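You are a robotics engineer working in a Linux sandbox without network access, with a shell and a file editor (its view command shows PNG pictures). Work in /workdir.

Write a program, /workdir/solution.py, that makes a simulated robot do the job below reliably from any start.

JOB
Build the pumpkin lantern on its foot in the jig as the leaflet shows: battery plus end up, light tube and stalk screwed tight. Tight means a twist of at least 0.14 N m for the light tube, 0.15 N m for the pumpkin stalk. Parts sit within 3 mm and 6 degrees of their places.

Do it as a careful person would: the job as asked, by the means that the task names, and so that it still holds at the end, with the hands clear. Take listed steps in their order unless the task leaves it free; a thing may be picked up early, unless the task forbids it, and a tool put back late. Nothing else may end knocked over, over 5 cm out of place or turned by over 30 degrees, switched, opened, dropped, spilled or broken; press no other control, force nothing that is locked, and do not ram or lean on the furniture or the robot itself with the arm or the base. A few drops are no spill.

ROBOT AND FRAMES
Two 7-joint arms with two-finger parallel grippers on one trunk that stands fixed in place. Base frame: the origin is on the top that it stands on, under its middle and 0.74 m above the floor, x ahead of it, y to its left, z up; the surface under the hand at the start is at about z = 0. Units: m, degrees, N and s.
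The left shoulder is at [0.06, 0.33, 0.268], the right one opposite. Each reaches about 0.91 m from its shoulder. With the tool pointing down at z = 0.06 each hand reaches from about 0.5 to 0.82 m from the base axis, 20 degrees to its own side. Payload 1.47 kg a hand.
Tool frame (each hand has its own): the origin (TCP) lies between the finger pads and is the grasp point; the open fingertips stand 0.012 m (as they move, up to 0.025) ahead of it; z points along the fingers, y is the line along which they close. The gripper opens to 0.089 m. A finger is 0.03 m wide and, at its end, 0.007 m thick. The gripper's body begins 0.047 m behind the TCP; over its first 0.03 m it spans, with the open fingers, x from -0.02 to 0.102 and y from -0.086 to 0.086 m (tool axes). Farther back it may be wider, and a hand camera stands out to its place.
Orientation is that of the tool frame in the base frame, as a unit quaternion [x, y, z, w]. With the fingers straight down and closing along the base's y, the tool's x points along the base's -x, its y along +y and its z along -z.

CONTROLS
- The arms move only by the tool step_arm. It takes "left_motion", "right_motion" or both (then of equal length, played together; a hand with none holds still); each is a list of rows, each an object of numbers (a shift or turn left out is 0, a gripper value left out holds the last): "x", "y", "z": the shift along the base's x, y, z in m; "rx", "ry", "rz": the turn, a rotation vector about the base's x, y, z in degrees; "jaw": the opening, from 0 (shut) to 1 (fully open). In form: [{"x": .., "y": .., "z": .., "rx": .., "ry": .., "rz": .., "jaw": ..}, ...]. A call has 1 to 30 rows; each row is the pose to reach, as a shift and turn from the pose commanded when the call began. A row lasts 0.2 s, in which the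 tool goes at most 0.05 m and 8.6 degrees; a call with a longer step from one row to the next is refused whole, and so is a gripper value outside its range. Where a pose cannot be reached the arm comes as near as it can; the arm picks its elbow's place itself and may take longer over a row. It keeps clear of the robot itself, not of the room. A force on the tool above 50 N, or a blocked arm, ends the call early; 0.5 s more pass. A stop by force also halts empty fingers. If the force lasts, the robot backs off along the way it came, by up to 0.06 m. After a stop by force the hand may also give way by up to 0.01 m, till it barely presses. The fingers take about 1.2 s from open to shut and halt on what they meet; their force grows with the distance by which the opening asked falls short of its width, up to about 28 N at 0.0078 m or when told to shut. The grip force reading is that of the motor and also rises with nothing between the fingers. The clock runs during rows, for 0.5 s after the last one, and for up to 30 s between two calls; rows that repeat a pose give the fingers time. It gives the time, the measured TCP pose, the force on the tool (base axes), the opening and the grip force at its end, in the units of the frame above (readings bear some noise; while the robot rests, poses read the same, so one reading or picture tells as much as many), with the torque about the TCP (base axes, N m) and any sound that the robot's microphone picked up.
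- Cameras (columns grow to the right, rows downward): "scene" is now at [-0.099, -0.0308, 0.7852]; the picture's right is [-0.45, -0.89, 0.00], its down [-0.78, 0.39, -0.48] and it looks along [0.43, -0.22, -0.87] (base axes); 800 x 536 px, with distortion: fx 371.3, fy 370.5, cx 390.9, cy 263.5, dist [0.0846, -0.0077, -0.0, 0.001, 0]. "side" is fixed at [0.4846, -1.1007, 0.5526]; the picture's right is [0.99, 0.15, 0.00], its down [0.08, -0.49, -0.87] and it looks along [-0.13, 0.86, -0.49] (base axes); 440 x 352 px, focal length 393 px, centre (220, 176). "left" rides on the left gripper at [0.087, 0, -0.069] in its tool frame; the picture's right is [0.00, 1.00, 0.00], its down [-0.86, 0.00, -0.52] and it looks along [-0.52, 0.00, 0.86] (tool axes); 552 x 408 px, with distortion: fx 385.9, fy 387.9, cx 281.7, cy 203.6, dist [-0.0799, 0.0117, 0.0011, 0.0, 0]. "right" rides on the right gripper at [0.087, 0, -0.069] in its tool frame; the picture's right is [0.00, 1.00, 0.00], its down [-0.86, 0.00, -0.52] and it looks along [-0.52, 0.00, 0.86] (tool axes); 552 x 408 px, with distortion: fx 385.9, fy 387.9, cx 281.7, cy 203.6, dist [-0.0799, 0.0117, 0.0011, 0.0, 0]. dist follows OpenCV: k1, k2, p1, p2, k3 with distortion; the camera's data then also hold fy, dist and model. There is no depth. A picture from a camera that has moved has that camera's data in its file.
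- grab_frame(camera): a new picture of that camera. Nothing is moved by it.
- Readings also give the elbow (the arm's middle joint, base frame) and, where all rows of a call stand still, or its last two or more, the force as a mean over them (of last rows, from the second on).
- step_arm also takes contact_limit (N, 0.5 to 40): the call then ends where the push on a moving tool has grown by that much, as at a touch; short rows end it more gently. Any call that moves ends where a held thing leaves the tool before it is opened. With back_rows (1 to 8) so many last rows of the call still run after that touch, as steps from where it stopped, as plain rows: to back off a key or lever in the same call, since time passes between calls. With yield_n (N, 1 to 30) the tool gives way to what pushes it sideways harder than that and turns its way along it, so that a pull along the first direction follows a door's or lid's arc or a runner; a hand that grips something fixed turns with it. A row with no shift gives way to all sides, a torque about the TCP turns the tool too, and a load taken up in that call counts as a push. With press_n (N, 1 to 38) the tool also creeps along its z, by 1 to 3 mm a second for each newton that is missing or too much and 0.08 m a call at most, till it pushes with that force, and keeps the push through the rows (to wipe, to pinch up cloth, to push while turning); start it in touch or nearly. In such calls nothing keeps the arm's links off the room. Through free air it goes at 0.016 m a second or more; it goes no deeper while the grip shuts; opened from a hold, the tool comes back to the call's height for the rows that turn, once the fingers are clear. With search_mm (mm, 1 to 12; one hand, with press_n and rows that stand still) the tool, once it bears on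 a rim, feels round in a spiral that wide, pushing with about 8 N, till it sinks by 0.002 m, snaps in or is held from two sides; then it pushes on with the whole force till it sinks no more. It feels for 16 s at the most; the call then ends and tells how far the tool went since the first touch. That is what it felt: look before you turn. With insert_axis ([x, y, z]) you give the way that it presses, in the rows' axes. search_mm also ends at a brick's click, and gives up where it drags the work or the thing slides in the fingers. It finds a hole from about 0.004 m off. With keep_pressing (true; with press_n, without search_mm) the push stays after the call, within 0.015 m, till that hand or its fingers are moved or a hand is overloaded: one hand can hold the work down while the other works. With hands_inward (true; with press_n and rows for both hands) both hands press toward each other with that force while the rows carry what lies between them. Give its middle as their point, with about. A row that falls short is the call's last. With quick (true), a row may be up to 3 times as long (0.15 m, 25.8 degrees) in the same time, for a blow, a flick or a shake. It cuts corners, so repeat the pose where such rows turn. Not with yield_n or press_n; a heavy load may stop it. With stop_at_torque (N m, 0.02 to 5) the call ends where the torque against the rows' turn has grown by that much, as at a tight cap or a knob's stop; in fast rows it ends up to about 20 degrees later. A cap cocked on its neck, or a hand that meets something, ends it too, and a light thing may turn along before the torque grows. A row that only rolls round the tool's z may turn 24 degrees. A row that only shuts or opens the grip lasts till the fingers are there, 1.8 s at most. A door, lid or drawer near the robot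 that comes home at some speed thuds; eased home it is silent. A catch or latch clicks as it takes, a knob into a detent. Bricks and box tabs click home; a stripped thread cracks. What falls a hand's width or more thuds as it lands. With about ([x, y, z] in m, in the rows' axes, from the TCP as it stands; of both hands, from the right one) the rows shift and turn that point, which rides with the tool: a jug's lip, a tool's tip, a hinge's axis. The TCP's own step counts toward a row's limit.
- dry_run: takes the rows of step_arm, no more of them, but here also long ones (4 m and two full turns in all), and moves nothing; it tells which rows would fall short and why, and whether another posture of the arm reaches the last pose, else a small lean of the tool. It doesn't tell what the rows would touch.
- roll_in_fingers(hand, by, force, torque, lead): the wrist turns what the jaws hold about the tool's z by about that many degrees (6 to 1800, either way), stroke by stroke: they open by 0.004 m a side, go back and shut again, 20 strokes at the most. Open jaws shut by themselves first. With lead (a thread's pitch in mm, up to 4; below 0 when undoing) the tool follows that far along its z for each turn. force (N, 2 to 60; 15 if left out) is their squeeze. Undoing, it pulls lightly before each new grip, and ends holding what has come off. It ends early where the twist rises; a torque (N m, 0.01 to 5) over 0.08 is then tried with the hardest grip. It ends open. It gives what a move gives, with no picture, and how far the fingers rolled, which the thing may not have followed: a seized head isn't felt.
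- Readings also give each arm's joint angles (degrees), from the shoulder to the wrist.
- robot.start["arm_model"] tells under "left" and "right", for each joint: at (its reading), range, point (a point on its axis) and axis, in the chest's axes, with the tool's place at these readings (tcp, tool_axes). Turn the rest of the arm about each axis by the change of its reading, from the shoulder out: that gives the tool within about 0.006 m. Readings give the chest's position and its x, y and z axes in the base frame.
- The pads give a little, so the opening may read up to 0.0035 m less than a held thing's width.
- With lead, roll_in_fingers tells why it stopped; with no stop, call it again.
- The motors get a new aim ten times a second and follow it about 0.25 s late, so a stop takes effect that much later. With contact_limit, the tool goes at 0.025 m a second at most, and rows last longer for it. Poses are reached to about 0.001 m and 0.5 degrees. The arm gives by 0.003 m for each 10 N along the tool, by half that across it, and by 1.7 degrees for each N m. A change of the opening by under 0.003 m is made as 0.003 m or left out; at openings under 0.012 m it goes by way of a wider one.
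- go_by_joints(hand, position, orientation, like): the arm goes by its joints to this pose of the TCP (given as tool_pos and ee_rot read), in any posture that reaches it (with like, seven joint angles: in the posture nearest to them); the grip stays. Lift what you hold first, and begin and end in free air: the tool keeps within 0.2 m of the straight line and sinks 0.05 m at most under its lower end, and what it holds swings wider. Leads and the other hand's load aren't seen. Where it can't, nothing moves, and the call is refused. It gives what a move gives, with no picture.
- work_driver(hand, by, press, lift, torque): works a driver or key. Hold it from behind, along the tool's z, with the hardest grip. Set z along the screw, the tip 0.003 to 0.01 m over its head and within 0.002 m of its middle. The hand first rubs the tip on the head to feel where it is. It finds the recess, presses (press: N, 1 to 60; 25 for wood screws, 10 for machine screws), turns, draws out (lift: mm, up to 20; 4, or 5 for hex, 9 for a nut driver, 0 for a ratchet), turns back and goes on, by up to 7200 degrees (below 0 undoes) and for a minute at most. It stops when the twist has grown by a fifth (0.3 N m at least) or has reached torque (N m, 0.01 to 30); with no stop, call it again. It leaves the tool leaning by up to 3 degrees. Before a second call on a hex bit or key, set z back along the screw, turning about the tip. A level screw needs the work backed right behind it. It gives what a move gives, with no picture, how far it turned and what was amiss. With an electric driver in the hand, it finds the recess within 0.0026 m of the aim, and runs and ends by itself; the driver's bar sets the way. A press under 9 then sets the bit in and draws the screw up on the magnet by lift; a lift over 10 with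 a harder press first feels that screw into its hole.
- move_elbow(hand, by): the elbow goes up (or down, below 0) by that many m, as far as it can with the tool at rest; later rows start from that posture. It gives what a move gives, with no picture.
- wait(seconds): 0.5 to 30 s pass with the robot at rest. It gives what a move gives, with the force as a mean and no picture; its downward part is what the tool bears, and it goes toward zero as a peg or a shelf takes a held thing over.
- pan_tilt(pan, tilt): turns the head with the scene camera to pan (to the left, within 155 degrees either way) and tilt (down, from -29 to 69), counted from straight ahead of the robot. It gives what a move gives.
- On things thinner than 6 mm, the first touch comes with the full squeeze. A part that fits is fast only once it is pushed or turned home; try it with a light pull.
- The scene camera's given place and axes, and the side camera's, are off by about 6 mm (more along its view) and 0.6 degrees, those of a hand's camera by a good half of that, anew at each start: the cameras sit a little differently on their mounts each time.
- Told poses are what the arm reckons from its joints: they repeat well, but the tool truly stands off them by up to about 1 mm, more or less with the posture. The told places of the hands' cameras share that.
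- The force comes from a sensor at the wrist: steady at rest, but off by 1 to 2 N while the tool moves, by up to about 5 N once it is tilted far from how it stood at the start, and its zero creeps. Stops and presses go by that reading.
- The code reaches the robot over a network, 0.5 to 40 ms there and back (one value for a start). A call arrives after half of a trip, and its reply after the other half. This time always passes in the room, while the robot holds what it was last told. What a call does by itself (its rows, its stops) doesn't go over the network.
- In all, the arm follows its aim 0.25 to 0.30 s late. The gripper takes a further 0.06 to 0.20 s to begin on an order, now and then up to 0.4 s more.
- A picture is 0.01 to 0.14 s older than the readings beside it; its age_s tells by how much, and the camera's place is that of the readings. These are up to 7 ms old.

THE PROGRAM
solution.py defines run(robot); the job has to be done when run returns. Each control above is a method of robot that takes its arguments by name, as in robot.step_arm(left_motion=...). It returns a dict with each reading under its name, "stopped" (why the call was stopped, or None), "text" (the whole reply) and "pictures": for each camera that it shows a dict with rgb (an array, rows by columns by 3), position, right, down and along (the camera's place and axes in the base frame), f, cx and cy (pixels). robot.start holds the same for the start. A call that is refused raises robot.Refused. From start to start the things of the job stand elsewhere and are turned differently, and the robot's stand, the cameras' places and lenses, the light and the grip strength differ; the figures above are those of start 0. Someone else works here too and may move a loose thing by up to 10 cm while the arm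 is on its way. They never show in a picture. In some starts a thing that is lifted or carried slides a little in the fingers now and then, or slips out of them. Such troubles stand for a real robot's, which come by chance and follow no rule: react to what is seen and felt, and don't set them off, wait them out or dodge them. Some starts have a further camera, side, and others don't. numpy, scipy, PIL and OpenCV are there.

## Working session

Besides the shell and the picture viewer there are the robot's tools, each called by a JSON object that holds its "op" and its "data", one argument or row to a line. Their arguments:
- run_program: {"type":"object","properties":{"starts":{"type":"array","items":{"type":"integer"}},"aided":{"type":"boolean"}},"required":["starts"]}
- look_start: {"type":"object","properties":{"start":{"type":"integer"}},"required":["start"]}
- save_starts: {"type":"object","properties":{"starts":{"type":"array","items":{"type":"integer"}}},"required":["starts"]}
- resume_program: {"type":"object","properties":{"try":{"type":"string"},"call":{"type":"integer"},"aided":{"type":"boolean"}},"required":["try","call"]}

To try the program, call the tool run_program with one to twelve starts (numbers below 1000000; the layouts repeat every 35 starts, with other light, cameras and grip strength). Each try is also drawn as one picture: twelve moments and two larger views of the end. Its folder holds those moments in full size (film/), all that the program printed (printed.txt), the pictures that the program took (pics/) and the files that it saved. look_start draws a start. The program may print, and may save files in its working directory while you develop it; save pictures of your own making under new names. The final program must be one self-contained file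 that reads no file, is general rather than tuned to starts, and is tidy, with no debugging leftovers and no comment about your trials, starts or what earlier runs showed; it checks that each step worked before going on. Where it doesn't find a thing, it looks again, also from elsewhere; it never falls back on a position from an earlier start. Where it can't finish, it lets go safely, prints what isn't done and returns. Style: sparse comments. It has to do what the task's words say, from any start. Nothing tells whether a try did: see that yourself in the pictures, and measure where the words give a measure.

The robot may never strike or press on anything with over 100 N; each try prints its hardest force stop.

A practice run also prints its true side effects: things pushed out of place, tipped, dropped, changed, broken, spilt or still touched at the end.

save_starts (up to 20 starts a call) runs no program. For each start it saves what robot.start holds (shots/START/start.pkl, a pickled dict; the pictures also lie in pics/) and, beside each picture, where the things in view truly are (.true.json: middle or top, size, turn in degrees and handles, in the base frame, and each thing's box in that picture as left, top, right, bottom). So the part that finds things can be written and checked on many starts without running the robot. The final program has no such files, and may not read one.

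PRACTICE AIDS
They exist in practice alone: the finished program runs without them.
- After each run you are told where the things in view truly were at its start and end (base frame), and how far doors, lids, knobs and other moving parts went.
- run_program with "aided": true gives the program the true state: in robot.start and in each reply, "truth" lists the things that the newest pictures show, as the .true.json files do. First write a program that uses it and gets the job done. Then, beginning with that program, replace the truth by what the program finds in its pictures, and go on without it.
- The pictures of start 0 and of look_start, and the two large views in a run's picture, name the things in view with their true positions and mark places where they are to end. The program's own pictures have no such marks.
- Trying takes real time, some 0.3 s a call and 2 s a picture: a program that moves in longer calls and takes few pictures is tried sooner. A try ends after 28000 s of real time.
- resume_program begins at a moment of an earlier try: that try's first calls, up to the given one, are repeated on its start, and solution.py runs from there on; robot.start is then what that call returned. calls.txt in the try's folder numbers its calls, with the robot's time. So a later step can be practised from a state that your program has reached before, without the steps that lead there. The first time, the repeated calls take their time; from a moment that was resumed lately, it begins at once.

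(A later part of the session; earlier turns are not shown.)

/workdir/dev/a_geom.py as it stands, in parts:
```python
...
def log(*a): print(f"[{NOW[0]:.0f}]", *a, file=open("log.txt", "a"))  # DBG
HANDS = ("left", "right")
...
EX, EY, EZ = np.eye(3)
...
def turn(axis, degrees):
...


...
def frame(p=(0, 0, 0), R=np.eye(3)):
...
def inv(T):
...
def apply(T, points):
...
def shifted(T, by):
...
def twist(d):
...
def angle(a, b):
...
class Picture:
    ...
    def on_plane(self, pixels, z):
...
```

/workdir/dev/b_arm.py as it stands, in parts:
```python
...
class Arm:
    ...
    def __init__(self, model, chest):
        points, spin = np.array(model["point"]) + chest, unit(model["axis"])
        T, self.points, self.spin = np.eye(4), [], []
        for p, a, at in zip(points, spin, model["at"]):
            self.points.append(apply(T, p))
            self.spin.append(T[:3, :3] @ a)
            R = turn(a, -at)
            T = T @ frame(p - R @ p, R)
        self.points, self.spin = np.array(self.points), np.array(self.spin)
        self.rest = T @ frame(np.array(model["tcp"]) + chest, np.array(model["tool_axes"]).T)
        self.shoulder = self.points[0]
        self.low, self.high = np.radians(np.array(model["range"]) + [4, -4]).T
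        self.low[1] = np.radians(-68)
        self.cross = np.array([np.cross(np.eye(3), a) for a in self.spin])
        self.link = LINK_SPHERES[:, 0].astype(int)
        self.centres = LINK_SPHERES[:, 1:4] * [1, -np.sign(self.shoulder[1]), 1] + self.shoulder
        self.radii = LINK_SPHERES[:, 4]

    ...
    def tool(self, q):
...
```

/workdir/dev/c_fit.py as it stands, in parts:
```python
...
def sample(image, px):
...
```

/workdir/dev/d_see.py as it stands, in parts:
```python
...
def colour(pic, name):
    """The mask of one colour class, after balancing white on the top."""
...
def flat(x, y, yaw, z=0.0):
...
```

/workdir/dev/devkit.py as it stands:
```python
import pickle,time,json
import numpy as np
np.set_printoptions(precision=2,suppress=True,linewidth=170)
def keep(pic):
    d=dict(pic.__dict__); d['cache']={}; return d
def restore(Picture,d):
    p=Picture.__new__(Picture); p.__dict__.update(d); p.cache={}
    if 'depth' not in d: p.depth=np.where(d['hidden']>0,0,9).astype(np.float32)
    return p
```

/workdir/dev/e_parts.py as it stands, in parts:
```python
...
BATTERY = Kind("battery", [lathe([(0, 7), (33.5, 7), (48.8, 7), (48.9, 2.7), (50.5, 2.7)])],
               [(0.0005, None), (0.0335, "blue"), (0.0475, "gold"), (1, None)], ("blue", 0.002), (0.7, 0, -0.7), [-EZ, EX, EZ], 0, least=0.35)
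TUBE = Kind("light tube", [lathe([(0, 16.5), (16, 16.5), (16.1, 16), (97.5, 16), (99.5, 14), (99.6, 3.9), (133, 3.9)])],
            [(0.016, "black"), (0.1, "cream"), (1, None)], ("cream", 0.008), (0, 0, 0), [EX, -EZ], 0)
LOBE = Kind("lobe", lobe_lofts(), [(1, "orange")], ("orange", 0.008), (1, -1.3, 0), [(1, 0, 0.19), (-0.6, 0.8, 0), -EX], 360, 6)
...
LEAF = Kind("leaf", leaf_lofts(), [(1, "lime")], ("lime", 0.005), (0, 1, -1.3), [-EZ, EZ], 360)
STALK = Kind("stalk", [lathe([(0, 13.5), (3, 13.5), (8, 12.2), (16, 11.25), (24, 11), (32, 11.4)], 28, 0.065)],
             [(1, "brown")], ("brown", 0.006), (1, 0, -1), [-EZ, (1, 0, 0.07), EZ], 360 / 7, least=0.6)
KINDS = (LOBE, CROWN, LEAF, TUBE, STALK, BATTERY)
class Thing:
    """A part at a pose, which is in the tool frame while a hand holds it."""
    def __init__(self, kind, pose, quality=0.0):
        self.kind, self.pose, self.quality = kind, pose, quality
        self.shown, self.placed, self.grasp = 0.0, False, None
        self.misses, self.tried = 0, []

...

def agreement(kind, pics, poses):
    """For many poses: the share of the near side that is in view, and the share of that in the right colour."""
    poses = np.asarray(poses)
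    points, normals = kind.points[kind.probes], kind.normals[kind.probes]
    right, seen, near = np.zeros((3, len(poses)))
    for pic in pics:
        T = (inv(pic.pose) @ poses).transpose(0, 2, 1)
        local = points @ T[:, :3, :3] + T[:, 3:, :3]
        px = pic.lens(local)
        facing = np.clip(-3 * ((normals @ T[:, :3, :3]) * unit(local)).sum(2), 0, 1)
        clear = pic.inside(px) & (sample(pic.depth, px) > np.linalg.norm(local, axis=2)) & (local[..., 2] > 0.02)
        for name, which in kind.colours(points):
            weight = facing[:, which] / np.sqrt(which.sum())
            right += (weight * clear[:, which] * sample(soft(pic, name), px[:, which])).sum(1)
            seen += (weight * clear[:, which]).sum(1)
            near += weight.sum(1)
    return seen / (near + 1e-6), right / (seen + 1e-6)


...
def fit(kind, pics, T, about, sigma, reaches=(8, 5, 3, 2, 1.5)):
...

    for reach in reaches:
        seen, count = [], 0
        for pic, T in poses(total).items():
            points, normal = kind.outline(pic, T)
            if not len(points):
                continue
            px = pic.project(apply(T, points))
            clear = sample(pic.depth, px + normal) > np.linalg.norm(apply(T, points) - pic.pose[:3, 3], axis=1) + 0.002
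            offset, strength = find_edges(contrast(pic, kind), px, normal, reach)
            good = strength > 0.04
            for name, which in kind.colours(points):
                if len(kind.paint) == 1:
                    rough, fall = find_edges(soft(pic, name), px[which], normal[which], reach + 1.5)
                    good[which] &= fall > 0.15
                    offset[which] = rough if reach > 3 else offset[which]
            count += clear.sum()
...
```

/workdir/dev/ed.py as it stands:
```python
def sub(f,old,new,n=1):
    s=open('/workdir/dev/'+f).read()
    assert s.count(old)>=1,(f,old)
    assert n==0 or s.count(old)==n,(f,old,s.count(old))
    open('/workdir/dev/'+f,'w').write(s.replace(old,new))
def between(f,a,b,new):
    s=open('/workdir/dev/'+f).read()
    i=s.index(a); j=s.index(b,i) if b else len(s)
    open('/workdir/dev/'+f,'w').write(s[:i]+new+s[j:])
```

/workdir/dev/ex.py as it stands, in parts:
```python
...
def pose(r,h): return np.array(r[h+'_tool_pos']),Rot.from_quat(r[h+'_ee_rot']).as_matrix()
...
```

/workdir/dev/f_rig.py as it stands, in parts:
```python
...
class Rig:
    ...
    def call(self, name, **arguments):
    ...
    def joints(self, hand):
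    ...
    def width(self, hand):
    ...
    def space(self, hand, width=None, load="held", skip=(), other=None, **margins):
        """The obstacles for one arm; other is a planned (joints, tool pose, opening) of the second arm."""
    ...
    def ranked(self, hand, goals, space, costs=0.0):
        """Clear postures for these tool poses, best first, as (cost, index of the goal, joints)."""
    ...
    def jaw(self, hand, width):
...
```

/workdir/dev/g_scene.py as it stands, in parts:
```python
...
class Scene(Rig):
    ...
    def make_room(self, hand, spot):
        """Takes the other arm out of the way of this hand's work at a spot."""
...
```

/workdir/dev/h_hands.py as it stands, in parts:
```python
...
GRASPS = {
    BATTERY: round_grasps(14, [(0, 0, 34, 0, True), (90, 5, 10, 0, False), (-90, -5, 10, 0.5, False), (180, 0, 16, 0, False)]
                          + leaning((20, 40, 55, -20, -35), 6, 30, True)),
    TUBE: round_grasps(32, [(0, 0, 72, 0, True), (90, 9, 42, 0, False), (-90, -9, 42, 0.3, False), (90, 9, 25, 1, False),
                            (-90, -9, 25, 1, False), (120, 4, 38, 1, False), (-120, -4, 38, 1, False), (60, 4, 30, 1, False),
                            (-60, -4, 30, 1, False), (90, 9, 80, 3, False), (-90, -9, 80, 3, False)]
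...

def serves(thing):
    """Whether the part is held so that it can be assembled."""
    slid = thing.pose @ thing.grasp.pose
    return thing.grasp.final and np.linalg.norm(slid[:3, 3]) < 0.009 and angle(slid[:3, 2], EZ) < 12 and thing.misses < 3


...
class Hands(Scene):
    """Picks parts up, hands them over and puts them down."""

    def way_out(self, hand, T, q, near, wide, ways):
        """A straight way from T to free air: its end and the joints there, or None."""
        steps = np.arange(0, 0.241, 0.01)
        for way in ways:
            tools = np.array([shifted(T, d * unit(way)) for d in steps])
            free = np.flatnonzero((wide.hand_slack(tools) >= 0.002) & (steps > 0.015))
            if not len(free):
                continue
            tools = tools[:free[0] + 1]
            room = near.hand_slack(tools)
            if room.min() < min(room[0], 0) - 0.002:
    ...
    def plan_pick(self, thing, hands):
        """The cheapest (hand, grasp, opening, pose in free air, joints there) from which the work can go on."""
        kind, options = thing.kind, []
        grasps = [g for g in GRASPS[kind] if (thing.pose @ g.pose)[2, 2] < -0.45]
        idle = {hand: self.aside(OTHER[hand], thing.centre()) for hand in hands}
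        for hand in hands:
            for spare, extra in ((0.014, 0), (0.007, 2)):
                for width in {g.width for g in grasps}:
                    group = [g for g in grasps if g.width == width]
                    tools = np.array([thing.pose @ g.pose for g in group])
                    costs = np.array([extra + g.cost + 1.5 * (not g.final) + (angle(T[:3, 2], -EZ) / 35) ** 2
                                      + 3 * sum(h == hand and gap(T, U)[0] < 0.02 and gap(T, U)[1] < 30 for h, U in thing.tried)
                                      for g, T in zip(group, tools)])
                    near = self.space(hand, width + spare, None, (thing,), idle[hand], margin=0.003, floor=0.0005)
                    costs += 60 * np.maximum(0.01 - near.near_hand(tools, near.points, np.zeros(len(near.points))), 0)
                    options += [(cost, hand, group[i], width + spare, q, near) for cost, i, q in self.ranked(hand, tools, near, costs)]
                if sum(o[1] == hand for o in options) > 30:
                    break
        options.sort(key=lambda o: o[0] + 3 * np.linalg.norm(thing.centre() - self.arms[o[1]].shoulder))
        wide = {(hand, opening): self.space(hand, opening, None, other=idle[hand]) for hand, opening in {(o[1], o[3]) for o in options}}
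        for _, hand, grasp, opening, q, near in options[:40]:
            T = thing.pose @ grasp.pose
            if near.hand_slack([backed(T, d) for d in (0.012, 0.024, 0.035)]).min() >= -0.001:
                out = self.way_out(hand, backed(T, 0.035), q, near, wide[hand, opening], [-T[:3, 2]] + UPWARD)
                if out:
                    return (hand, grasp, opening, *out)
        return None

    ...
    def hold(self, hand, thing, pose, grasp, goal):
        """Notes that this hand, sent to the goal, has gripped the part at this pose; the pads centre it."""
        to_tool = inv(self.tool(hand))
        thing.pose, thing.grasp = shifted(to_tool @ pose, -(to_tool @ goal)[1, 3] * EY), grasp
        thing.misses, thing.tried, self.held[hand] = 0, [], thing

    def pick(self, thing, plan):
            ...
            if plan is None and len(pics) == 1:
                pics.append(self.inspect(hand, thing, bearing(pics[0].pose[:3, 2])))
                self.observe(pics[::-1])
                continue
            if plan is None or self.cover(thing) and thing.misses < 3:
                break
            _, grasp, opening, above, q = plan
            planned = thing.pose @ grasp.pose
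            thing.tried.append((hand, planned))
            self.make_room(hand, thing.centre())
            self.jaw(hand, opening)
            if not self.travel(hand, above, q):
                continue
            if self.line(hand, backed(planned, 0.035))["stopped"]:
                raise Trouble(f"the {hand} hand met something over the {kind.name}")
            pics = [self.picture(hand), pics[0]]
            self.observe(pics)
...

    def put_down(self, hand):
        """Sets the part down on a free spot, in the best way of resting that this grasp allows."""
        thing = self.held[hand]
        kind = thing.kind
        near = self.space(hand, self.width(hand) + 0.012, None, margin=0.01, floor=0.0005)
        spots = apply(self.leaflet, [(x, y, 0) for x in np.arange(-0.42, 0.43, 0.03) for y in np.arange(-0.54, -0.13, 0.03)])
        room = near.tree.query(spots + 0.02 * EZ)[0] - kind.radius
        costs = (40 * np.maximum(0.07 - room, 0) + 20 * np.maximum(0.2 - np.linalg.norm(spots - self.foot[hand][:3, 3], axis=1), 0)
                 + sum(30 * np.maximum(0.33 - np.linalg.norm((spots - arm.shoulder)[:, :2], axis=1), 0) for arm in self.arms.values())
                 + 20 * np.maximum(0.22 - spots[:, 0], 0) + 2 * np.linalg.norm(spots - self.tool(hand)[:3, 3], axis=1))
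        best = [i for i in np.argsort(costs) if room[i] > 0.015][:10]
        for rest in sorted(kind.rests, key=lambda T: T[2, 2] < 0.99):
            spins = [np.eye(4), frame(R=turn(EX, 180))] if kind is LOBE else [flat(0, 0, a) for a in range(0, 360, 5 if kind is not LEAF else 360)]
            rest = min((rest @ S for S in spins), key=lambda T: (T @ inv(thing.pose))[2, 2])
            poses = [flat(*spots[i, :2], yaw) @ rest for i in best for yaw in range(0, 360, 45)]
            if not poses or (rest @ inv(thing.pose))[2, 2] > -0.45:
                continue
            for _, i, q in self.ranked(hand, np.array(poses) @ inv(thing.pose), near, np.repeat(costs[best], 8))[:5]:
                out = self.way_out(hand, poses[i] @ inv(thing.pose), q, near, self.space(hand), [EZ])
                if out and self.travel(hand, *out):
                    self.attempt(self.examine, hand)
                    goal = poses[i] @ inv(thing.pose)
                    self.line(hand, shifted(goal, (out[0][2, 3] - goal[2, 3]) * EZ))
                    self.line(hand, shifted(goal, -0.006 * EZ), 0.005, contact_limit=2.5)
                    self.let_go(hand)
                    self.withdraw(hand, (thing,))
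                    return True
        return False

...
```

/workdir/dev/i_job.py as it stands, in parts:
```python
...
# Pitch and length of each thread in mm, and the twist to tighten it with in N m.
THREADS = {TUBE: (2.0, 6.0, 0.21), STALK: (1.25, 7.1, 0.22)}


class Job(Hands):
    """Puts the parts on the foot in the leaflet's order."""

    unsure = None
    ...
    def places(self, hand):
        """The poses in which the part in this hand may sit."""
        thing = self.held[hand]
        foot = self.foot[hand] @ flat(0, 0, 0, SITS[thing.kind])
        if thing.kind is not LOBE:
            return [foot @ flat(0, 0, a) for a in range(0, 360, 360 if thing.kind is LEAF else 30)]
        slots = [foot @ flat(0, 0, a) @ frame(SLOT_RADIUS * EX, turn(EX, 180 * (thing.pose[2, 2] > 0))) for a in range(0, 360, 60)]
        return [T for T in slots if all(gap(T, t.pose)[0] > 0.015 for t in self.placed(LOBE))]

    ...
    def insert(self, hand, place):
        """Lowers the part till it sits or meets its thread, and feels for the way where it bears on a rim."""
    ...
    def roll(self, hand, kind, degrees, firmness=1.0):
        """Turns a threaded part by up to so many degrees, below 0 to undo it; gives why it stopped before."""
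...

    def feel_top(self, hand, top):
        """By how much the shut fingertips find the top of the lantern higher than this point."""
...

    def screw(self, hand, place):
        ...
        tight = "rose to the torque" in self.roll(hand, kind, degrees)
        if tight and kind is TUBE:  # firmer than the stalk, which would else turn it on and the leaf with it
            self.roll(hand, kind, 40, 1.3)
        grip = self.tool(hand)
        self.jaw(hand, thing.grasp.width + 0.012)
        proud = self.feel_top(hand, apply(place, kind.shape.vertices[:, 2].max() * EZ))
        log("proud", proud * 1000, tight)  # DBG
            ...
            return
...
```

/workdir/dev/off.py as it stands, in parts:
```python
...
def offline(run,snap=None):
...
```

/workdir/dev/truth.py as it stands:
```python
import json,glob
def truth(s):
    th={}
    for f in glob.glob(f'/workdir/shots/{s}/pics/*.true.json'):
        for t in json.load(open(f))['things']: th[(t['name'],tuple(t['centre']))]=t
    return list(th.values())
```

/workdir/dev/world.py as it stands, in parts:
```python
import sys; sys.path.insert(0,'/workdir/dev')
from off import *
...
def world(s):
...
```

```bash
cd /workdir/dev; cat > /tmp/e.py <<'E'
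import sys; sys.path.insert(0,'/workdir/dev')
from ed import *
sub('b_arm.py','np.radians(-68)','np.radians(-59)')
sub('e_parts.py','''def agreement(kind, pics, poses):''','''def cover_depth(pic, kind):
    """The picture's depth together with the racks and the lobes, behind which a smaller part may lie."""
    if ("cover", kind) not in pic.cache:
        depth = pic.depth.copy()
        for name, height in [("orange", 0.04)] * (kind is not LOBE) + [("wood", 0.02)] * (kind not in (LOBE, BATTERY)):
            y, x = np.nonzero(cv2.morphologyEx(colour(pic, name), cv2.MORPH_OPEN, np.ones((7, 7), np.uint8)))
            if len(x):
                far = np.linalg.norm(pic.on_plane(np.column_stack([x, y]), height) - pic.pose[:3, 3], axis=1)
                depth[y, x] = np.minimum(depth[y, x], far)
        pic.cache["cover", kind] = depth
    return pic.cache["cover", kind]


def agreement(kind, pics, poses):''')
sub('e_parts.py','sample(pic.depth, px) >','sample(cover_depth(pic, kind), px) >')
sub('e_parts.py','clear = sample(pic.depth, px + normal) >','clear = sample(cover_depth(pic, kind), px + normal) >')
# tried at job level
sub('e_parts.py','''        self.shown, self.placed, self.grasp = 0.0, False, None
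        self.misses, self.tried = 0, []''','''        self.shown, self.placed, self.grasp, self.misses = 0.0, False, None, 0''')
sub('h_hands.py','thing.misses, thing.tried, self.held[hand] = 0, [], thing','thing.misses, self.tried, self.held[hand] = 0, [], thing')
sub('h_hands.py','for h, U in thing.tried)','for h, U in self.tried)')
sub('h_hands.py','thing.tried.append((hand, planned))','self.tried = [*self.tried, (hand, planned)]')
sub('h_hands.py','''puts them down."""

''','''puts them down."""

    tried = ()

''')
sub('h_hands.py','''def serves(thing):''','''def restings(thing):
    """The poses in which a held part can be set down, the best first; leaning ones come last."""
    kind, found = thing.kind, []
    spins = [flat(0, 0, a) for a in range(0, 360, 360 if kind.symmetry == 360 else 5)] + [frame(R=turn(EX, 180))] * (kind is LOBE)
    for rest in kind.rests:
        upright = rest[2, 2] > 0.99
        rest = min((rest @ S for S in spins), key=lambda T: (T @ inv(thing.pose))[2, 2])
        along = (rest @ inv(thing.pose))[:3, 2]
        lean = max(angle(along, -EZ) - 60, 0)
        rest = frame(R=turn(np.cross(along, -EZ), lean)) @ rest
        found.append((lean - upright, shifted(rest, -apply(rest, kind.shape.vertices)[:, 2].min() * EZ)))
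    return [rest for _, rest in sorted(found, key=lambda f: f[0])]


def serves(thing):''')
between('h_hands.py','    def put_down(self','                out = self.way_out(hand, poses[i]','''    def free_spots(self, hand):
        """Spots for the part in this hand, the best first, and their costs."""
        spots = apply(self.leaflet, [(x, y, 0) for x in np.arange(-0.42, 0.43, 0.03) for y in np.arange(-0.54, -0.13, 0.03)])
        room = self.space(hand).tree.query(spots + 0.02 * EZ)[0] - self.held[hand].kind.radius
        reach = {h: np.linalg.norm((spots - self.arms[h].shoulder)[:, :2], axis=1) for h in HANDS}
        costs = (40 * np.maximum(0.07 - room, 0) + 20 * np.maximum(0.2 - np.linalg.norm(spots - self.foot[hand][:3, 3], axis=1), 0)
                 + 30 * np.maximum(0.33 - np.minimum(*reach.values()), 0) + 10 * np.maximum(reach[hand] - 0.5, 0)
                 + 20 * np.maximum(0.22 - spots[:, 0], 0) + 2 * np.linalg.norm(spots - self.tool(hand)[:3, 3], axis=1)
                 + self.rng.uniform(0, 0.3, len(spots)))
        best = []
        for i in np.argsort(costs):
            if room[i] > 0.015 and len(best) < 14 and all(np.linalg.norm(spots[i] - spots[k]) > 0.05 for k in best):
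                best.append(i)
        return spots[best], costs[best]

    def put_down(self, hand):
        """Sets the part down on a free spot, in the best way of resting that this grasp allows."""
        thing = self.held[hand]
        spots, costs = self.free_spots(hand)
        self.make_room(hand, spots[0])
        near = self.space(hand, self.width(hand) + 0.012, None, margin=0.01, floor=0.0005)
        for rest in restings(thing):
            poses = [flat(*spot[:2], yaw) @ rest for spot in spots for yaw in range(0, 360, 45)]
            for _, i, q in self.ranked(hand, np.array(poses) @ inv(thing.pose), near, np.repeat(costs, 8))[:8]:
''')
# firm
sub('i_job.py','''        if tight and kind is TUBE:  # firmer than the stalk, which would else turn it on and the leaf with it
            self.roll(hand, kind, 40, 1.3)
''','''        tight = tight and self.tighten(hand, thing) > THREADS[kind][2] - 0.04
''')
sub('i_job.py','''    def feel_top(''','''    def tighten(self, hand, thing):
        """Gives a part its last degrees slowly, since a fast stop springs back; gives the highest twist."""
        def spin(degrees, rows):
            self.call("step_arm", **{hand + "_motion": [{"rz": degrees * min(k / max(rows - 2, 1), 1)} for k in range(1, rows + 1)]})
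            return self.state[hand + "_moment"][2]

        self.jaw(hand, thing.grasp.width + 0.014)
        wrist = np.degrees(self.joints(hand)[6]) * self.arms[hand].spin[6] @ self.arms[hand].rest[:3, 2]
        zero, most = spin(np.clip(wrist - 100, 0, 70), 11), 0.0
        self.jaw(hand, 0)
        for _ in range(35):
            most = max(most, spin(-1.5, 3) - zero)
            log("tighten", self.state[hand + "_moment"][2] - zero, round(np.degrees(self.joints(hand)[6])))  # DBG
            if most > FIRM[thing.kind]:
                break
        self.jaw(hand, thing.grasp.width + 0.012)
        return most

    def feel_top(''')
sub('i_job.py','''THREADS = {TUBE: (2.0, 6.0, 0.21), STALK: (1.25, 7.1, 0.22)}
''','''THREADS = {TUBE: (2.0, 6.0, 0.21), STALK: (1.25, 7.1, 0.22)}
# The last twist. The tube's is the firmer, so that the stalk does not turn it on.
FIRM = {TUBE: 0.26, STALK: 0.22}
# The stalk takes the leaf along by about so many degrees.
LEAF_DRAG = 2.5
''')
sub('i_job.py','''        if thing.kind is not LOBE:
            return [foot @ flat(0, 0, a) for a in range(0, 360, 360 if thing.kind is LEAF else 30)]
''','''        if thing.kind is not LOBE:
            return [foot @ flat(0, 0, a) for a in ([LEAF_DRAG] if thing.kind is LEAF else range(0, 360, 30))]
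''')
sub('i_job.py','''        self.jaw(hand, thing.grasp.width + 0.012)
        proud =''','''        proud =''')
E
python3 /tmp/e.py; cat t_det.py t_fp.py; python3 - <<'E'
from world import *
j=world(0)
for h in HANDS: print(h,j.arms[h].spin[6]@j.arms[h].rest[:3,2])
E
```

```text
from data import *
NAME={'battery':BATTERY,'pumpkin lobe':LOBE,'light tube':TUBE,'pumpkin crown':CROWN,'pumpkin leaf':LEAF,'pumpkin stalk':STALK}
def mid(t):
    V=t.kind.shape.vertices; return apply(t.pose,(V.min(0)+V.max(0))/2)
class R: pass
for s in map(int,sys.argv[1:]):
    P,L,F=load(s); r=R(); r.start=pickle.load(open(f'/workdir/shots/{s}/start.pkl','rb'))
    sc=Scene(r); sc.set_leaflet((L[0,3],L[1,3],bearing(L[:3,0]))); sc.foot=F
    t0=time.time()
    for p in P: sc.observe([p])
    print(s,'time',round(time.time()-t0,1),len(P),'wood',len(sc.solids['wood']))
    rest=list(sc.things); o=''
    for t in truth(s):
        if t['name'] not in NAME: continue
        c=[u for u in rest if u.kind is NAME[t['name']] and np.linalg.norm(mid(u)-t['centre'])<0.03]
        if not c: o+=f" MISS {t['name']}{t['centre']};"; continue
        u=min(c,key=lambda u:np.linalg.norm(mid(u)-t['centre'])); rest.remove(u)
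        o+=f" {u.kind.name[:4]} {np.linalg.norm(mid(u)-t['centre'])*1000:.0f}mm q{u.quality:.2f} t{angle(u.pose[:3,2],EZ):.0f}/{t['tilt']}"+(f" x{angle(u.pose[:3,0],-EZ):.0f}" if u.kind is LOBE else '')+';'
    print(o); print('  extra',[(u.kind.name,mid(u),round(u.quality,2)) for u in rest])
from data import *
from off import draw
NAME={'battery':BATTERY,'pumpkin lobe':LOBE,'light tube':TUBE,'pumpkin crown':CROWN,'pumpkin leaf':LEAF,'pumpkin stalk':STALK}
def mid(t):
    V=t.kind.shape.vertices; return apply(t.pose,(V.min(0)+V.max(0))/2)
class R: pass
ims=[];lab=[]
for s in map(int,sys.argv[1:]):
    P,L,F=load(s); r=R(); r.start=pickle.load(open(f'/workdir/shots/{s}/start.pkl','rb'))
    sc=Scene(r); sc.set_leaflet((L[0,3],L[1,3],bearing(L[:3,0]))); sc.foot=F
    done=set()
    for p in P:
        sc.observe([p])
        for u in sc.things:
            if id(u) in done: continue
            done.add(id(u)); u.keep=u
            if not any(NAME.get(t['name']) is u.kind and np.linalg.norm(mid(u)-t['centre'])<0.015 for t in truth(s)):
                ims.append(draw(u.kind,p,u.pose,260)); lab.append(f'{s} {u.kind.name} {u.quality:.2f} {u.shown:.2f}')
mont(ims,5,labels=lab)
left -1.000000019999999
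right 1.0000027849961222
```

```bash
cd /workdir/dev; cat data.py; ls -d ../runs/00*_start* | tr '\n' ' ' | sed 's/..\/runs\///g'; cat > v_tmp.py <<'E'
from world import *
j=offline('032_start12',669); j.__class__=Sim
class Stop(Exception): pass
def line(h,g,*a,**k): print('at',g[:3,3],angle(g[:3,2],-EZ)); raise Stop
j.line=line; j.examine=lambda h:None
try: print(j.put_down('right'))
except Stop: pass
for k in KINDS:
    for g in GRASPS[k][::(18 if k is not LOBE else 1)][:13]:
        t=Thing(k,inv(g.pose)); r=restings(t)[0]; print(k.name[:5],int(g.final),round(angle(g.pose[:3,2],-EZ)),'->',round(angle(r[:3,2],EZ)),round(angle((r@g.pose)[:3,2],-EZ)),end=' | ')
    print()
E
python3 v_tmp.py
```

```text
import sys; sys.path.insert(0,'/workdir/dev')
from g_scene import *
from devkit import *
from mont import *
from truth import truth
import glob
def load(s):
    out,L,F=pickle.load(open(sorted(glob.glob(f'/workdir/runs/01[01]_start{s}/shots.pkl'))[-1],'rb'))
    return [restore(Picture,d) for t,d in out],L,F
002_start1 004_start2 005_start2 006_start13 007_start13 009_start13 at [ 0.23 -0.04  0.12] 20.21848791073742
lobe 1 0 -> 60 60 | lobe 0 90 -> 101 11 | lobe 0 90 -> 101 11 | lobe 0 70 -> 79 9 | lobe 0 70 -> 79 9 | lobe 0 50 -> 79 29 | lobe 0 50 -> 79 29 | lobe 0 102 -> 101 1 | lobe 0 102 -> 101 1 | lobe 0 90 -> 90 53 | lobe 0 90 -> 90 53 | lobe 0 70 -> 90 56 | lobe 0 70 -> 90 56 | 
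crown 1 0 -> 0 0 | crown 1 20 -> 0 20 | crown 1 40 -> 0 40 | crown 1 20 -> 0 20 | crown 1 35 -> 0 35 | 
leaf 1 0 -> 0 0 | leaf 1 20 -> 0 20 | leaf 1 40 -> 0 40 | leaf 1 20 -> 0 20 | leaf 1 35 -> 0 35 | leaf 0 180 -> 180 0 | 
light 1 0 -> 0 0 | light 0 90 -> 90 0 | light 0 90 -> 90 0 | light 0 90 -> 90 0 | light 0 90 -> 90 0 | light 0 120 -> 90 30 | light 0 120 -> 90 30 | light 0 60 -> 0 60 | light 0 60 -> 0 60 | light 0 90 -> 90 0 | light 0 90 -> 90 0 | light 0 35 -> 0 35 | light 0 55 -> 0 55 | 
stalk 1 0 -> 0 0 | stalk 0 20 -> 0 20 | stalk 0 45 -> 0 45 | stalk 0 20 -> 0 20 | stalk 0 40 -> 0 40 | stalk 0 135 -> 94 41 | stalk 0 135 -> 94 41 | 
batte 1 0 -> 0 0 | batte 0 90 -> 90 0 | batte 0 90 -> 90 0 | batte 0 180 -> 180 0 | batte 1 20 -> 0 20 | batte 1 40 -> 0 40 | batte 1 55 -> 0 55 | batte 1 20 -> 0 20 | batte 1 35 -> 0 35 | 
```

```bash
cd /workdir/dev; python3 - <<'E'
from ed import *
sub('h_hands.py','found.append((lean - upright, shifted','found.append((max(angle(along, -EZ), 45) - 16 * upright, shifted')
E
ls ../runs/01[01]_start*/shots.pkl | sed 's/.*start//; s/.shots.pkl//' | sort -un | tr '\n' ' ' > /tmp/ss; cat /tmp/ss; A=$(cut -d' ' -f1-6 /tmp/ss); B=$(cut -d' ' -f7- /tmp/ss); (python3 t_det.py $A > /tmp/d1.txt 2>&1 & python3 t_det.py $B > /tmp/d2.txt 2>&1; wait); cat /tmp/d1.txt /tmp/d2.txt | sed 's/ lobe [^;]*;//g; s/ t[0-9]*\/[0-9]*//g; s/array//g' | cut -c1-200
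```

```text
1 2 8 10 12 14 20 25 1 time 7.6 8 wood 2384
 batt 3mm q0.66; crow 2mm q0.97; leaf 2mm q0.93; ligh 1mm q0.91; stal 1mm q0.89;
  extra []
2 time 8.8 9 wood 2654
 batt 4mm q0.72; crow 4mm q0.98; leaf 0mm q0.97; ligh 3mm q0.96; stal 3mm q0.89;
  extra []
8 time 5.6 7 wood 2008
 batt 8mm q0.69; crow 8mm q0.99; leaf 1mm q0.95; ligh 7mm q0.88; stal 2mm q0.93;
  extra [('light tube', ([0.74, 0.76, 0.02]), np.float64(0.5))]
10 time 9.9 8 wood 2730
 batt 1mm q0.86; crow 2mm q0.97; leaf 2mm q0.95; ligh 2mm q0.91; stal 3mm q0.93;
  extra []
12 time 5.3 7 wood 2674
 batt 3mm q0.98; crow 2mm q0.98; leaf 1mm q0.96; ligh 0mm q0.92; stal 3mm q0.85;
  extra []
14 time 6.8 9 wood 2650
 batt 2mm q0.78; crow 3mm q0.97; leaf 4mm q0.97; ligh 1mm q0.95; stal 3mm q0.91;
  extra []
20 time 5.8 8 wood 2644
 batt 2mm q0.68; crow 1mm q0.99; leaf 2mm q0.98; ligh 2mm q0.91; stal 2mm q0.75;
  extra []
25 time 7.6 8 wood 2652
 batt 3mm q0.85; crow 4mm q0.98; leaf 2mm q0.95; ligh 0mm q0.89; stal 3mm q0.95;
  extra []
```

```bash
cd /workdir/dev; (python3 t_plan.py $(seq 0 17) > /tmp/p1.txt & python3 t_plan.py $(seq 18 34) > /tmp/p2.txt; wait); cat /tmp/p1.txt /tmp/p2.txt | awk 'NF>2'; python3 build.py
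```

```text
0 14s  lobe[ 0.49 -0.25]r c4.0 f0 stalk[ 0.78 -0.23]r c1.0 f0
1 20s  CLEAR lobe
7 25s  CLEAR lobe
11 12s  stalk[ 0.05 -0.22]r c1.0 f0
12 14s  stalk[ 0.09 -0.04]r c1.0 f0
16 15s  lobe[0.27 0.13]r c4.0 f0
26 13s  lobe[0.49 0.05]l c4.0 f0
33 30s  lobe[0.19 0.14]r c4.0 f0
2196 lines
```

{"op": "run_program", "data": {
  "starts": [7,12,9,13,14,26,33,34],
  "aided": true
}}

```text
start 7: the program ran to its end; ended at 998 s after 495 calls; force stops 0; side effects: none; picture: runs/033_start7/film.png
truly, at the start (base frame, m): battery middle [0.437, 0.063, 0.025], turned -143.0 degrees; pumpkin lobe middle [0.168, 0.191, 0.019], turned -20.0 degrees; pumpkin lobe middle [0.229, 0.237, 0.019], turned 25.0 degrees; pumpkin lobe middle [0.509, 0.436, 0.019], turned -167.0 degrees; pumpkin lobe middle [0.044, 0.121, 0.019], turned -75.0 degrees; pumpkin lobe middle [0.326, -0.028, 0.019], turned -53.0 degrees; pumpkin lobe middle [0.367, 0.196, 0.019], turned 34.0 degrees; pumpkin crown middle [0.69, 0.325, 0.012], turned -64.0 degrees; pumpkin leaf middle [0.039, -0.147, 0.004], turned 68.0 degrees; light tube middle [0.261, 0.001, 0.016], turned -163.0 degrees; pumpkin stalk middle [0.103, -0.051, 0.016], turned 25.0 degrees; lantern leaflet middle [0.6, -0.043, 0.133], turned -132.0 degrees; lantern foot middle [0.304, 0.12, 0.016], turned -135.0 degrees
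truly, at the end (base frame, m): battery middle [0.304, 0.12, 0.029], turned -162.0 degrees; pumpkin lobe middle [0.338, 0.152, 0.06], turned 43.0 degrees; pumpkin lobe middle [0.348, 0.106, 0.06], turned -17.0 degrees; pumpkin lobe middle [0.27, 0.089, 0.06], turned -137.0 degrees; pumpkin lobe middle [0.294, 0.165, 0.06], turned 103.0 degrees; pumpkin lobe middle [0.26, 0.133, 0.06], turned 163.0 degrees; pumpkin lobe middle [0.314, 0.075, 0.06], turned -77.0 degrees; pumpkin crown middle [0.304, 0.12, 0.119], turned -50.0 degrees; pumpkin leaf middle [0.288, 0.107, 0.135], turned -142.0 degrees; light tube middle [0.304, 0.12, 0.085], turned 12.0 degrees; pumpkin stalk middle [0.304, 0.12, 0.155], turned 27.0 degrees
The lantern is built.

start 12: the program ran to its end; ended at 903 s after 465 calls; force stops 0; side effects: none; picture: runs/033_start12/film.png
truly, at the start (base frame, m): battery middle [0.4, 0.102, 0.025], turned -170.0 degrees; pumpkin lobe middle [0.232, 0.341, 0.019], turned -72.0 degrees; pumpkin lobe middle [0.483, 0.217, 0.019], turned 134.0 degrees; pumpkin lobe middle [0.625, 0.223, 0.019], turned 179.0 degrees; pumpkin lobe middle [0.27, 0.11, 0.019], turned 141.0 degrees; pumpkin lobe middle [0.119, 0.106, 0.019], turned 161.0 degrees; pumpkin lobe middle [0.39, -0.041, 0.019], turned 123.0 degrees; pumpkin crown middle [0.62, 0.462, 0.012], turned 138.0 degrees; pumpkin leaf middle [0.282, -0.123, 0.004], turned 92.0 degrees; light tube middle [0.202, 0.047, 0.067], turned -56.0 degrees; pumpkin stalk middle [0.09, -0.037, 0.016], turned -116.0 degrees; lantern leaflet middle [0.649, 0.024, 0.133], turned -138.0 degrees; lantern foot middle [0.375, 0.191, 0.016], turned -135.0 degrees
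truly, at the end (base frame, m): battery middle [0.374, 0.191, 0.029], turned -156.0 degrees; pumpkin lobe middle [0.364, 0.236, 0.06], turned 103.0 degrees; pumpkin lobe middle [0.385, 0.146, 0.06], turned -76.0 degrees; pumpkin lobe middle [0.341, 0.159, 0.06], turned -137.0 degrees; pumpkin lobe middle [0.419, 0.178, 0.06], turned -16.0 degrees; pumpkin lobe middle [0.33, 0.204, 0.06], turned 163.0 degrees; pumpkin lobe middle [0.408, 0.223, 0.06], turned 43.0 degrees; pumpkin crown middle [0.374, 0.191, 0.119], turned 53.0 degrees; pumpkin leaf middle [0.358, 0.178, 0.135], turned -144.0 degrees; light tube middle [0.375, 0.191, 0.085], turned -13.0 degrees; pumpkin stalk middle [0.375, 0.191, 0.155], turned -146.0 degrees
The lantern is built.

start 9: the program ran to its end; ended at 1001 s after 480 calls; force stops 0; side effects: none; picture: runs/033_start9/film.png
truly, at the start (base frame, m): battery middle [0.527, -0.077, 0.025], turned 141.0 degrees; pumpkin lobe middle [0.158, 0.184, 0.019], turned -152.0 degrees; pumpkin lobe middle [0.54, -0.214, 0.02], turned 8.0 degrees; pumpkin lobe middle [0.121, -0.034, 0.019], turned 16.0 degrees; pumpkin lobe middle [0.501, -0.481, 0.019], turned -160.0 degrees; pumpkin lobe middle [0.483, -0.343, 0.019], turned 39.0 degrees; pumpkin lobe middle [0.297, -0.305, 0.019], turned -85.0 degrees; pumpkin crown middle [0.431, -0.088, 0.012], turned 103.0 degrees; pumpkin leaf middle [0.196, -0.227, 0.004], turned -179.0 degrees; light tube middle [0.188, -0.118, 0.016], turned -97.0 degrees; pumpkin stalk middle [0.401, -0.322, 0.016], turned 27.0 degrees; lantern leaflet middle [0.664, -0.168, 0.133], turned -90.0 degrees; lantern foot middle [0.33, -0.2, 0.016], turned -90.0 degrees
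truly, at the end (base frame, m): battery middle [0.33, -0.2, 0.029], turned 170.0 degrees; pumpkin lobe middle [0.329, -0.246, 0.06], turned -91.0 degrees; pumpkin lobe middle [0.331, -0.154, 0.06], turned 88.0 degrees; pumpkin lobe middle [0.291, -0.176, 0.06], turned 148.0 degrees; pumpkin lobe middle [0.289, -0.222, 0.06], turned -152.0 degrees; pumpkin lobe middle [0.37, -0.178, 0.06], turned 28.0 degrees; pumpkin lobe middle [0.369, -0.224, 0.06], turned -32.0 degrees; pumpkin crown middle [0.33, -0.2, 0.119], turned 130.0 degrees; pumpkin leaf middle [0.331, -0.22, 0.135], turned -90.0 degrees; light tube middle [0.33, -0.2, 0.085], turned -2.0 degrees; pumpkin stalk middle [0.33, -0.2, 0.155], turned -3.0 degrees; lantern foot middle [0.33, -0.2, 0.016], turned -92.0 degrees
add: the right hand closed to 0 mm, not 26 mm
add: the crown is not where it was
The lantern is built.

start 13: the program ran to its end; ended at 909 s after 518 calls; force stops 0; side effects: none; picture: runs/033_start13/film.png
truly, at the start (base frame, m): battery middle [0.286, 0.168, 0.025], turned 159.0 degrees; pumpkin lobe middle [0.136, -0.127, 0.019], turned -130.0 degrees; pumpkin lobe middle [0.436, 0.193, 0.019], turned -134.0 degrees; pumpkin lobe middle [0.265, 0.336, 0.019], turned -125.0 degrees; pumpkin lobe middle [0.222, -0.355, 0.019], turned -55.0 degrees; pumpkin lobe middle [0.368, -0.21, 0.019], turned 52.0 degrees; pumpkin lobe middle [0.305, -0.348, 0.019], turned 141.0 degrees; pumpkin crown middle [0.478, 0.306, 0.012], turned -16.0 degrees; pumpkin leaf middle [0.379, -0.43, 0.004], turned 178.0 degrees; light tube middle [0.573, -0.462, 0.016], turned -21.0 degrees; pumpkin stalk middle [0.463, -0.127, 0.016], turned 99.0 degrees; lantern leaflet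 middle [0.631, -0.03, 0.133], turned -93.0 degrees; lantern foot middle [0.33, -0.1, 0.016], turned -90.0 degrees
truly, at the end (base frame, m): battery middle [0.33, -0.1, 0.029], turned 178.0 degrees; pumpkin lobe middle [0.369, -0.125, 0.06], turned -32.0 degrees; pumpkin lobe middle [0.328, -0.147, 0.06], turned -92.0 degrees; pumpkin lobe middle [0.288, -0.122, 0.06], turned -152.0 degrees; pumpkin lobe middle [0.331, -0.053, 0.06], turned 88.0 degrees; pumpkin lobe middle [0.372, -0.078, 0.06], turned 28.0 degrees; pumpkin lobe middle [0.29, -0.075, 0.06], turned 148.0 degrees; pumpkin crown middle [0.427, -0.045, 0.012], turned -18.0 degrees; pumpkin leaf middle [0.379, -0.43, 0.004], turned 178.0 degrees; light tube middle [0.33, -0.1, 0.085], turned 117.0 degrees; pumpkin stalk middle [0.463, -0.127, 0.016], turned 99.0 degrees
add: the lobe slipped out of the right hand
add: the crown slipped out of the left hand
add: the right hand closed to 0 mm, not 26 mm
add: the right hand closed to 0 mm, not 26 mm
add: the right hand closed to 0 mm, not 26 mm
add: the right hand closed to 0 mm, not 26 mm
add: the left hand closed to 0 mm, not 26 mm
add: the left hand closed to 0 mm, not 26 mm
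add: the left hand closed to 0 mm, not 26 mm
add: the right hand closed to 0 mm, not 26 mm
Not done: the crown is not on; the leaf is not on; the stalk is not on

start 14: the program ran to its end; ended at 890 s after 449 calls; force stops 0; side effects: none; picture: runs/033_start14/film.png
truly, at the start (base frame, m): battery middle [0.038, -0.162, 0.025], turned -162.0 degrees; pumpkin lobe middle [0.287, 0.132, 0.019], turned -21.0 degrees; pumpkin lobe middle [0.248, 0.036, 0.019], turned 175.0 degrees; pumpkin lobe middle [0.178, -0.174, 0.019], turned 167.0 degrees; pumpkin lobe middle [0.272, -0.283, 0.019], turned -60.0 degrees; pumpkin lobe middle [0.253, -0.145, 0.019], turned -27.0 degrees; pumpkin lobe middle [0.479, -0.093, 0.019], turned -86.0 degrees; pumpkin crown middle [0.112, 0.117, 0.012], turned 167.0 degrees; pumpkin leaf middle [0.62, -0.356, 0.004], turned 47.0 degrees; light tube middle [0.5, -0.237, 0.016], turned -20.0 degrees; pumpkin stalk middle [0.695, -0.265, 0.016], turned 1.0 degrees; lantern leaflet middle [0.609, 0.03, 0.133], turned -48.0 degrees; lantern foot middle [0.375, -0.191, 0.016], turned -45.0 degrees
truly, at the end (base frame, m): battery middle [0.375, -0.191, 0.029], turned -147.0 degrees; pumpkin lobe middle [0.33, -0.202, 0.06], turned -167.0 degrees; pumpkin lobe middle [0.406, -0.225, 0.06], turned -47.0 degrees; pumpkin lobe middle [0.361, -0.236, 0.06], turned -107.0 degrees; pumpkin lobe middle [0.388, -0.147, 0.06], turned 74.0 degrees; pumpkin lobe middle [0.42, -0.181, 0.06], turned 13.0 degrees; pumpkin lobe middle [0.343, -0.157, 0.06], turned 133.0 degrees; pumpkin crown middle [0.375, -0.191, 0.119], turned 123.0 degrees; pumpkin leaf middle [0.389, -0.206, 0.135], turned -48.0 degrees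; light tube middle [0.375, -0.191, 0.085], turned 163.0 degrees; pumpkin stalk middle [0.375, -0.191, 0.155], turned -25.0 degrees
The lantern is built.

start 26: the program ran to its end; ended at 947 s after 510 calls; force stops 0; side effects: none; picture: runs/033_start26/film.png
truly, at the start (base frame, m): battery middle [0.472, 0.585, 0.025], turned -33.0 degrees; pumpkin lobe middle [0.138, 0.139, 0.019], turned -3.0 degrees; pumpkin lobe middle [0.441, 0.204, 0.019], turned 179.0 degrees; pumpkin lobe middle [0.319, 0.319, 0.019], turned 93.0 degrees; pumpkin lobe middle [0.466, -0.168, 0.019], turned -94.0 degrees; pumpkin lobe middle [0.213, -0.107, 0.019], turned 145.0 degrees; pumpkin lobe middle [0.489, 0.054, 0.019], turned 34.0 degrees; pumpkin crown middle [0.479, 0.491, 0.012], turned 110.0 degrees; pumpkin leaf middle [0.146, 0.019, 0.004], turned 118.0 degrees; light tube middle [0.495, -0.05, 0.016], turned -116.0 degrees; pumpkin stalk middle [0.37, -0.083, 0.016], turned 162.0 degrees; lantern leaflet middle [0.619, 0.2, 0.133], turned -90.0 degrees; lantern foot middle [0.33, 0.2, 0.016], turned -90.0 degrees
truly, at the end (base frame, m): battery middle [0.33, 0.199, 0.029], turned -96.0 degrees; pumpkin lobe middle [0.332, 0.246, 0.06], turned 88.0 degrees; pumpkin lobe middle [0.371, 0.222, 0.06], turned 28.0 degrees; pumpkin lobe middle [0.369, 0.176, 0.06], turned -32.0 degrees; pumpkin lobe middle [0.29, 0.178, 0.06], turned -152.0 degrees; pumpkin lobe middle [0.291, 0.224, 0.06], turned 149.0 degrees; pumpkin lobe middle [0.329, 0.154, 0.06], turned -92.0 degrees; pumpkin crown middle [0.331, 0.2, 0.119], turned 108.0 degrees; pumpkin leaf middle [0.329, 0.18, 0.135], turned -95.0 degrees; light tube middle [0.33, 0.2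, 0.085], turned -106.0 degrees; pumpkin stalk middle [0.33, 0.2, 0.155], turned 147.0 degrees; lantern foot middle [0.33, 0.2, 0.016], turned -92.0 degrees; lantern leaflet middle [0.62, 0.2, 0.133], turned -90.0 degrees
add: the right hand closed to 0 mm, not 32 mm
add: the light tube is not where it was
add: the lobe does not go into its place
The lantern is built.

start 33: the program ran to its end; ended at 24 s after 19 calls; force stops 1, the hardest at 69 N; side effects: none; picture: runs/033_start33/film.png
truly, at the start (base frame, m): battery middle [0.409, 0.14, 0.025], turned -12.0 degrees; pumpkin lobe middle [0.415, 0.464, 0.019], turned -60.0 degrees; pumpkin lobe middle [0.432, 0.573, 0.019], turned -88.0 degrees; pumpkin lobe middle [0.187, 0.135, 0.019], turned 14.0 degrees; pumpkin lobe middle [0.272, 0.079, 0.019], turned -92.0 degrees; pumpkin lobe middle [0.377, 0.261, 0.019], turned -12.0 degrees; pumpkin lobe middle [0.282, 0.348, 0.019], turned 136.0 degrees; pumpkin crown middle [0.622, 0.44, 0.012], turned 132.0 degrees; pumpkin leaf middle [0.196, -0.11, 0.004], turned 114.0 degrees; light tube middle [0.05, -0.143, 0.016], turned 102.0 degrees; pumpkin stalk middle [0.125, 0.004, 0.016], turned 50.0 degrees; lantern leaflet middle [0.57, 0.035, 0.133], turned -138.0 degrees; lantern foot middle [0.304, 0.191, 0.016], turned -135.0 degrees
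truly, at the end (base frame, m): battery middle [0.409, 0.14, 0.025], turned -12.0 degrees; pumpkin lobe middle [0.415, 0.464, 0.019], turned -60.0 degrees; pumpkin lobe middle [0.432, 0.573, 0.019], turned -88.0 degrees; pumpkin lobe middle [0.187, 0.135, 0.019], turned 14.0 degrees; pumpkin lobe middle [0.272, 0.079, 0.019], turned -92.0 degrees; pumpkin lobe middle [0.377, 0.261, 0.019], turned -12.0 degrees; pumpkin lobe middle [0.282, 0.348, 0.019], turned 136.0 degrees; pumpkin crown middle [0.622, 0.44, 0.012], turned 132.0 degrees; pumpkin leaf middle [0.196, -0.11, 0.004], turned 114.0 degrees; light tube middle [0.05, -0.143, 0.016], turned 102.0 degrees; pumpkin stalk middle [0.125, 0.004, 0.016], turned 50.0 degrees; lantern leaflet middle [0.57, 0.035, 0.133], turned -138.0 degrees; lantern foot middle [0.304, 0.191, 0.016], turned -135.0 degrees
prepare: the right arm stopped on its way: stopped (right hand): the force on the tool passed its limit at 69 N (the readings are from after the stop); the commanded pose is now the measured one
prepare: 'scene'
prepare: 'scene'
Not done: the battery is not on; the light tube is not on; the lobe is not on; the crown is not on; the leaf is not on; the stalk is not on

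start 34: the program ran to its end; ended at 285 s after 193 calls; force stops 0; side effects: none; picture: runs/033_start34/film.png
truly, at the start (base frame, m): battery middle [0.054, 0.073, 0.025], turned 58.0 degrees; pumpkin lobe middle [-0.033, 0.141, 0.019], turned 81.0 degrees; pumpkin lobe middle [0.35, -0.005, 0.019], turned -3.0 degrees; pumpkin lobe middle [0.253, -0.003, 0.019], turned 133.0 degrees; pumpkin lobe middle [0.247, -0.344, 0.019], turned 90.0 degrees; pumpkin lobe middle [0.44, -0.352, 0.019], turned -77.0 degrees; pumpkin lobe middle [0.401, -0.186, 0.019], turned 151.0 degrees; pumpkin crown middle [0.031, -0.175, 0.012], turned -90.0 degrees; pumpkin leaf middle [0.718, -0.151, 0.004], turned 23.0 degrees; light tube middle [0.578, -0.437, 0.016], turned -138.0 degrees; pumpkin stalk middle [0.519, -0.272, 0.016], turned 93.0 degrees; lantern leaflet middle [0.517, 0.086, 0.133], turned -45.0 degrees; lantern foot middle [0.304, -0.12, 0.016], turned -45.0 degrees
truly, at the end (base frame, m): battery middle [0.011, 0.081, 0.007], turned 80.0 degrees; pumpkin lobe middle [0.605, -0.208, 0.019], turned -45.0 degrees; pumpkin lobe middle [0.35, -0.005, 0.019], turned -3.0 degrees; pumpkin lobe middle [0.253, -0.003, 0.019], turned 133.0 degrees; pumpkin lobe middle [0.247, -0.344, 0.019], turned 90.0 degrees; pumpkin lobe middle [0.44, -0.352, 0.019], turned -77.0 degrees; pumpkin lobe middle [0.401, -0.186, 0.019], turned 151.0 degrees; pumpkin crown middle [0.031, -0.175, 0.012], turned -90.0 degrees; pumpkin leaf middle [0.718, -0.151, 0.004], turned 23.0 degrees; light tube middle [0.578, -0.437, 0.016], turned -138.0 degrees; pumpkin stalk middle [0.519, -0.272, 0.016], turned 93.0 degrees; lantern leaflet middle [0.517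, 0.086, 0.133], turned -45.0 degrees
add: the battery is not where it was
add: the battery slipped out of the right hand
add: no way was found to grip the battery
add: no way was found to grip the battery
add: no way was found to grip the battery
add: no way was found to grip the battery
add: no way was found to grip the battery
add: no way was found to grip the battery
add: no way was found to grip the battery
Not done: the battery is not on; the light tube is not on; the lobe is not on; the crown is not on; the leaf is not on; the stalk is not on
```

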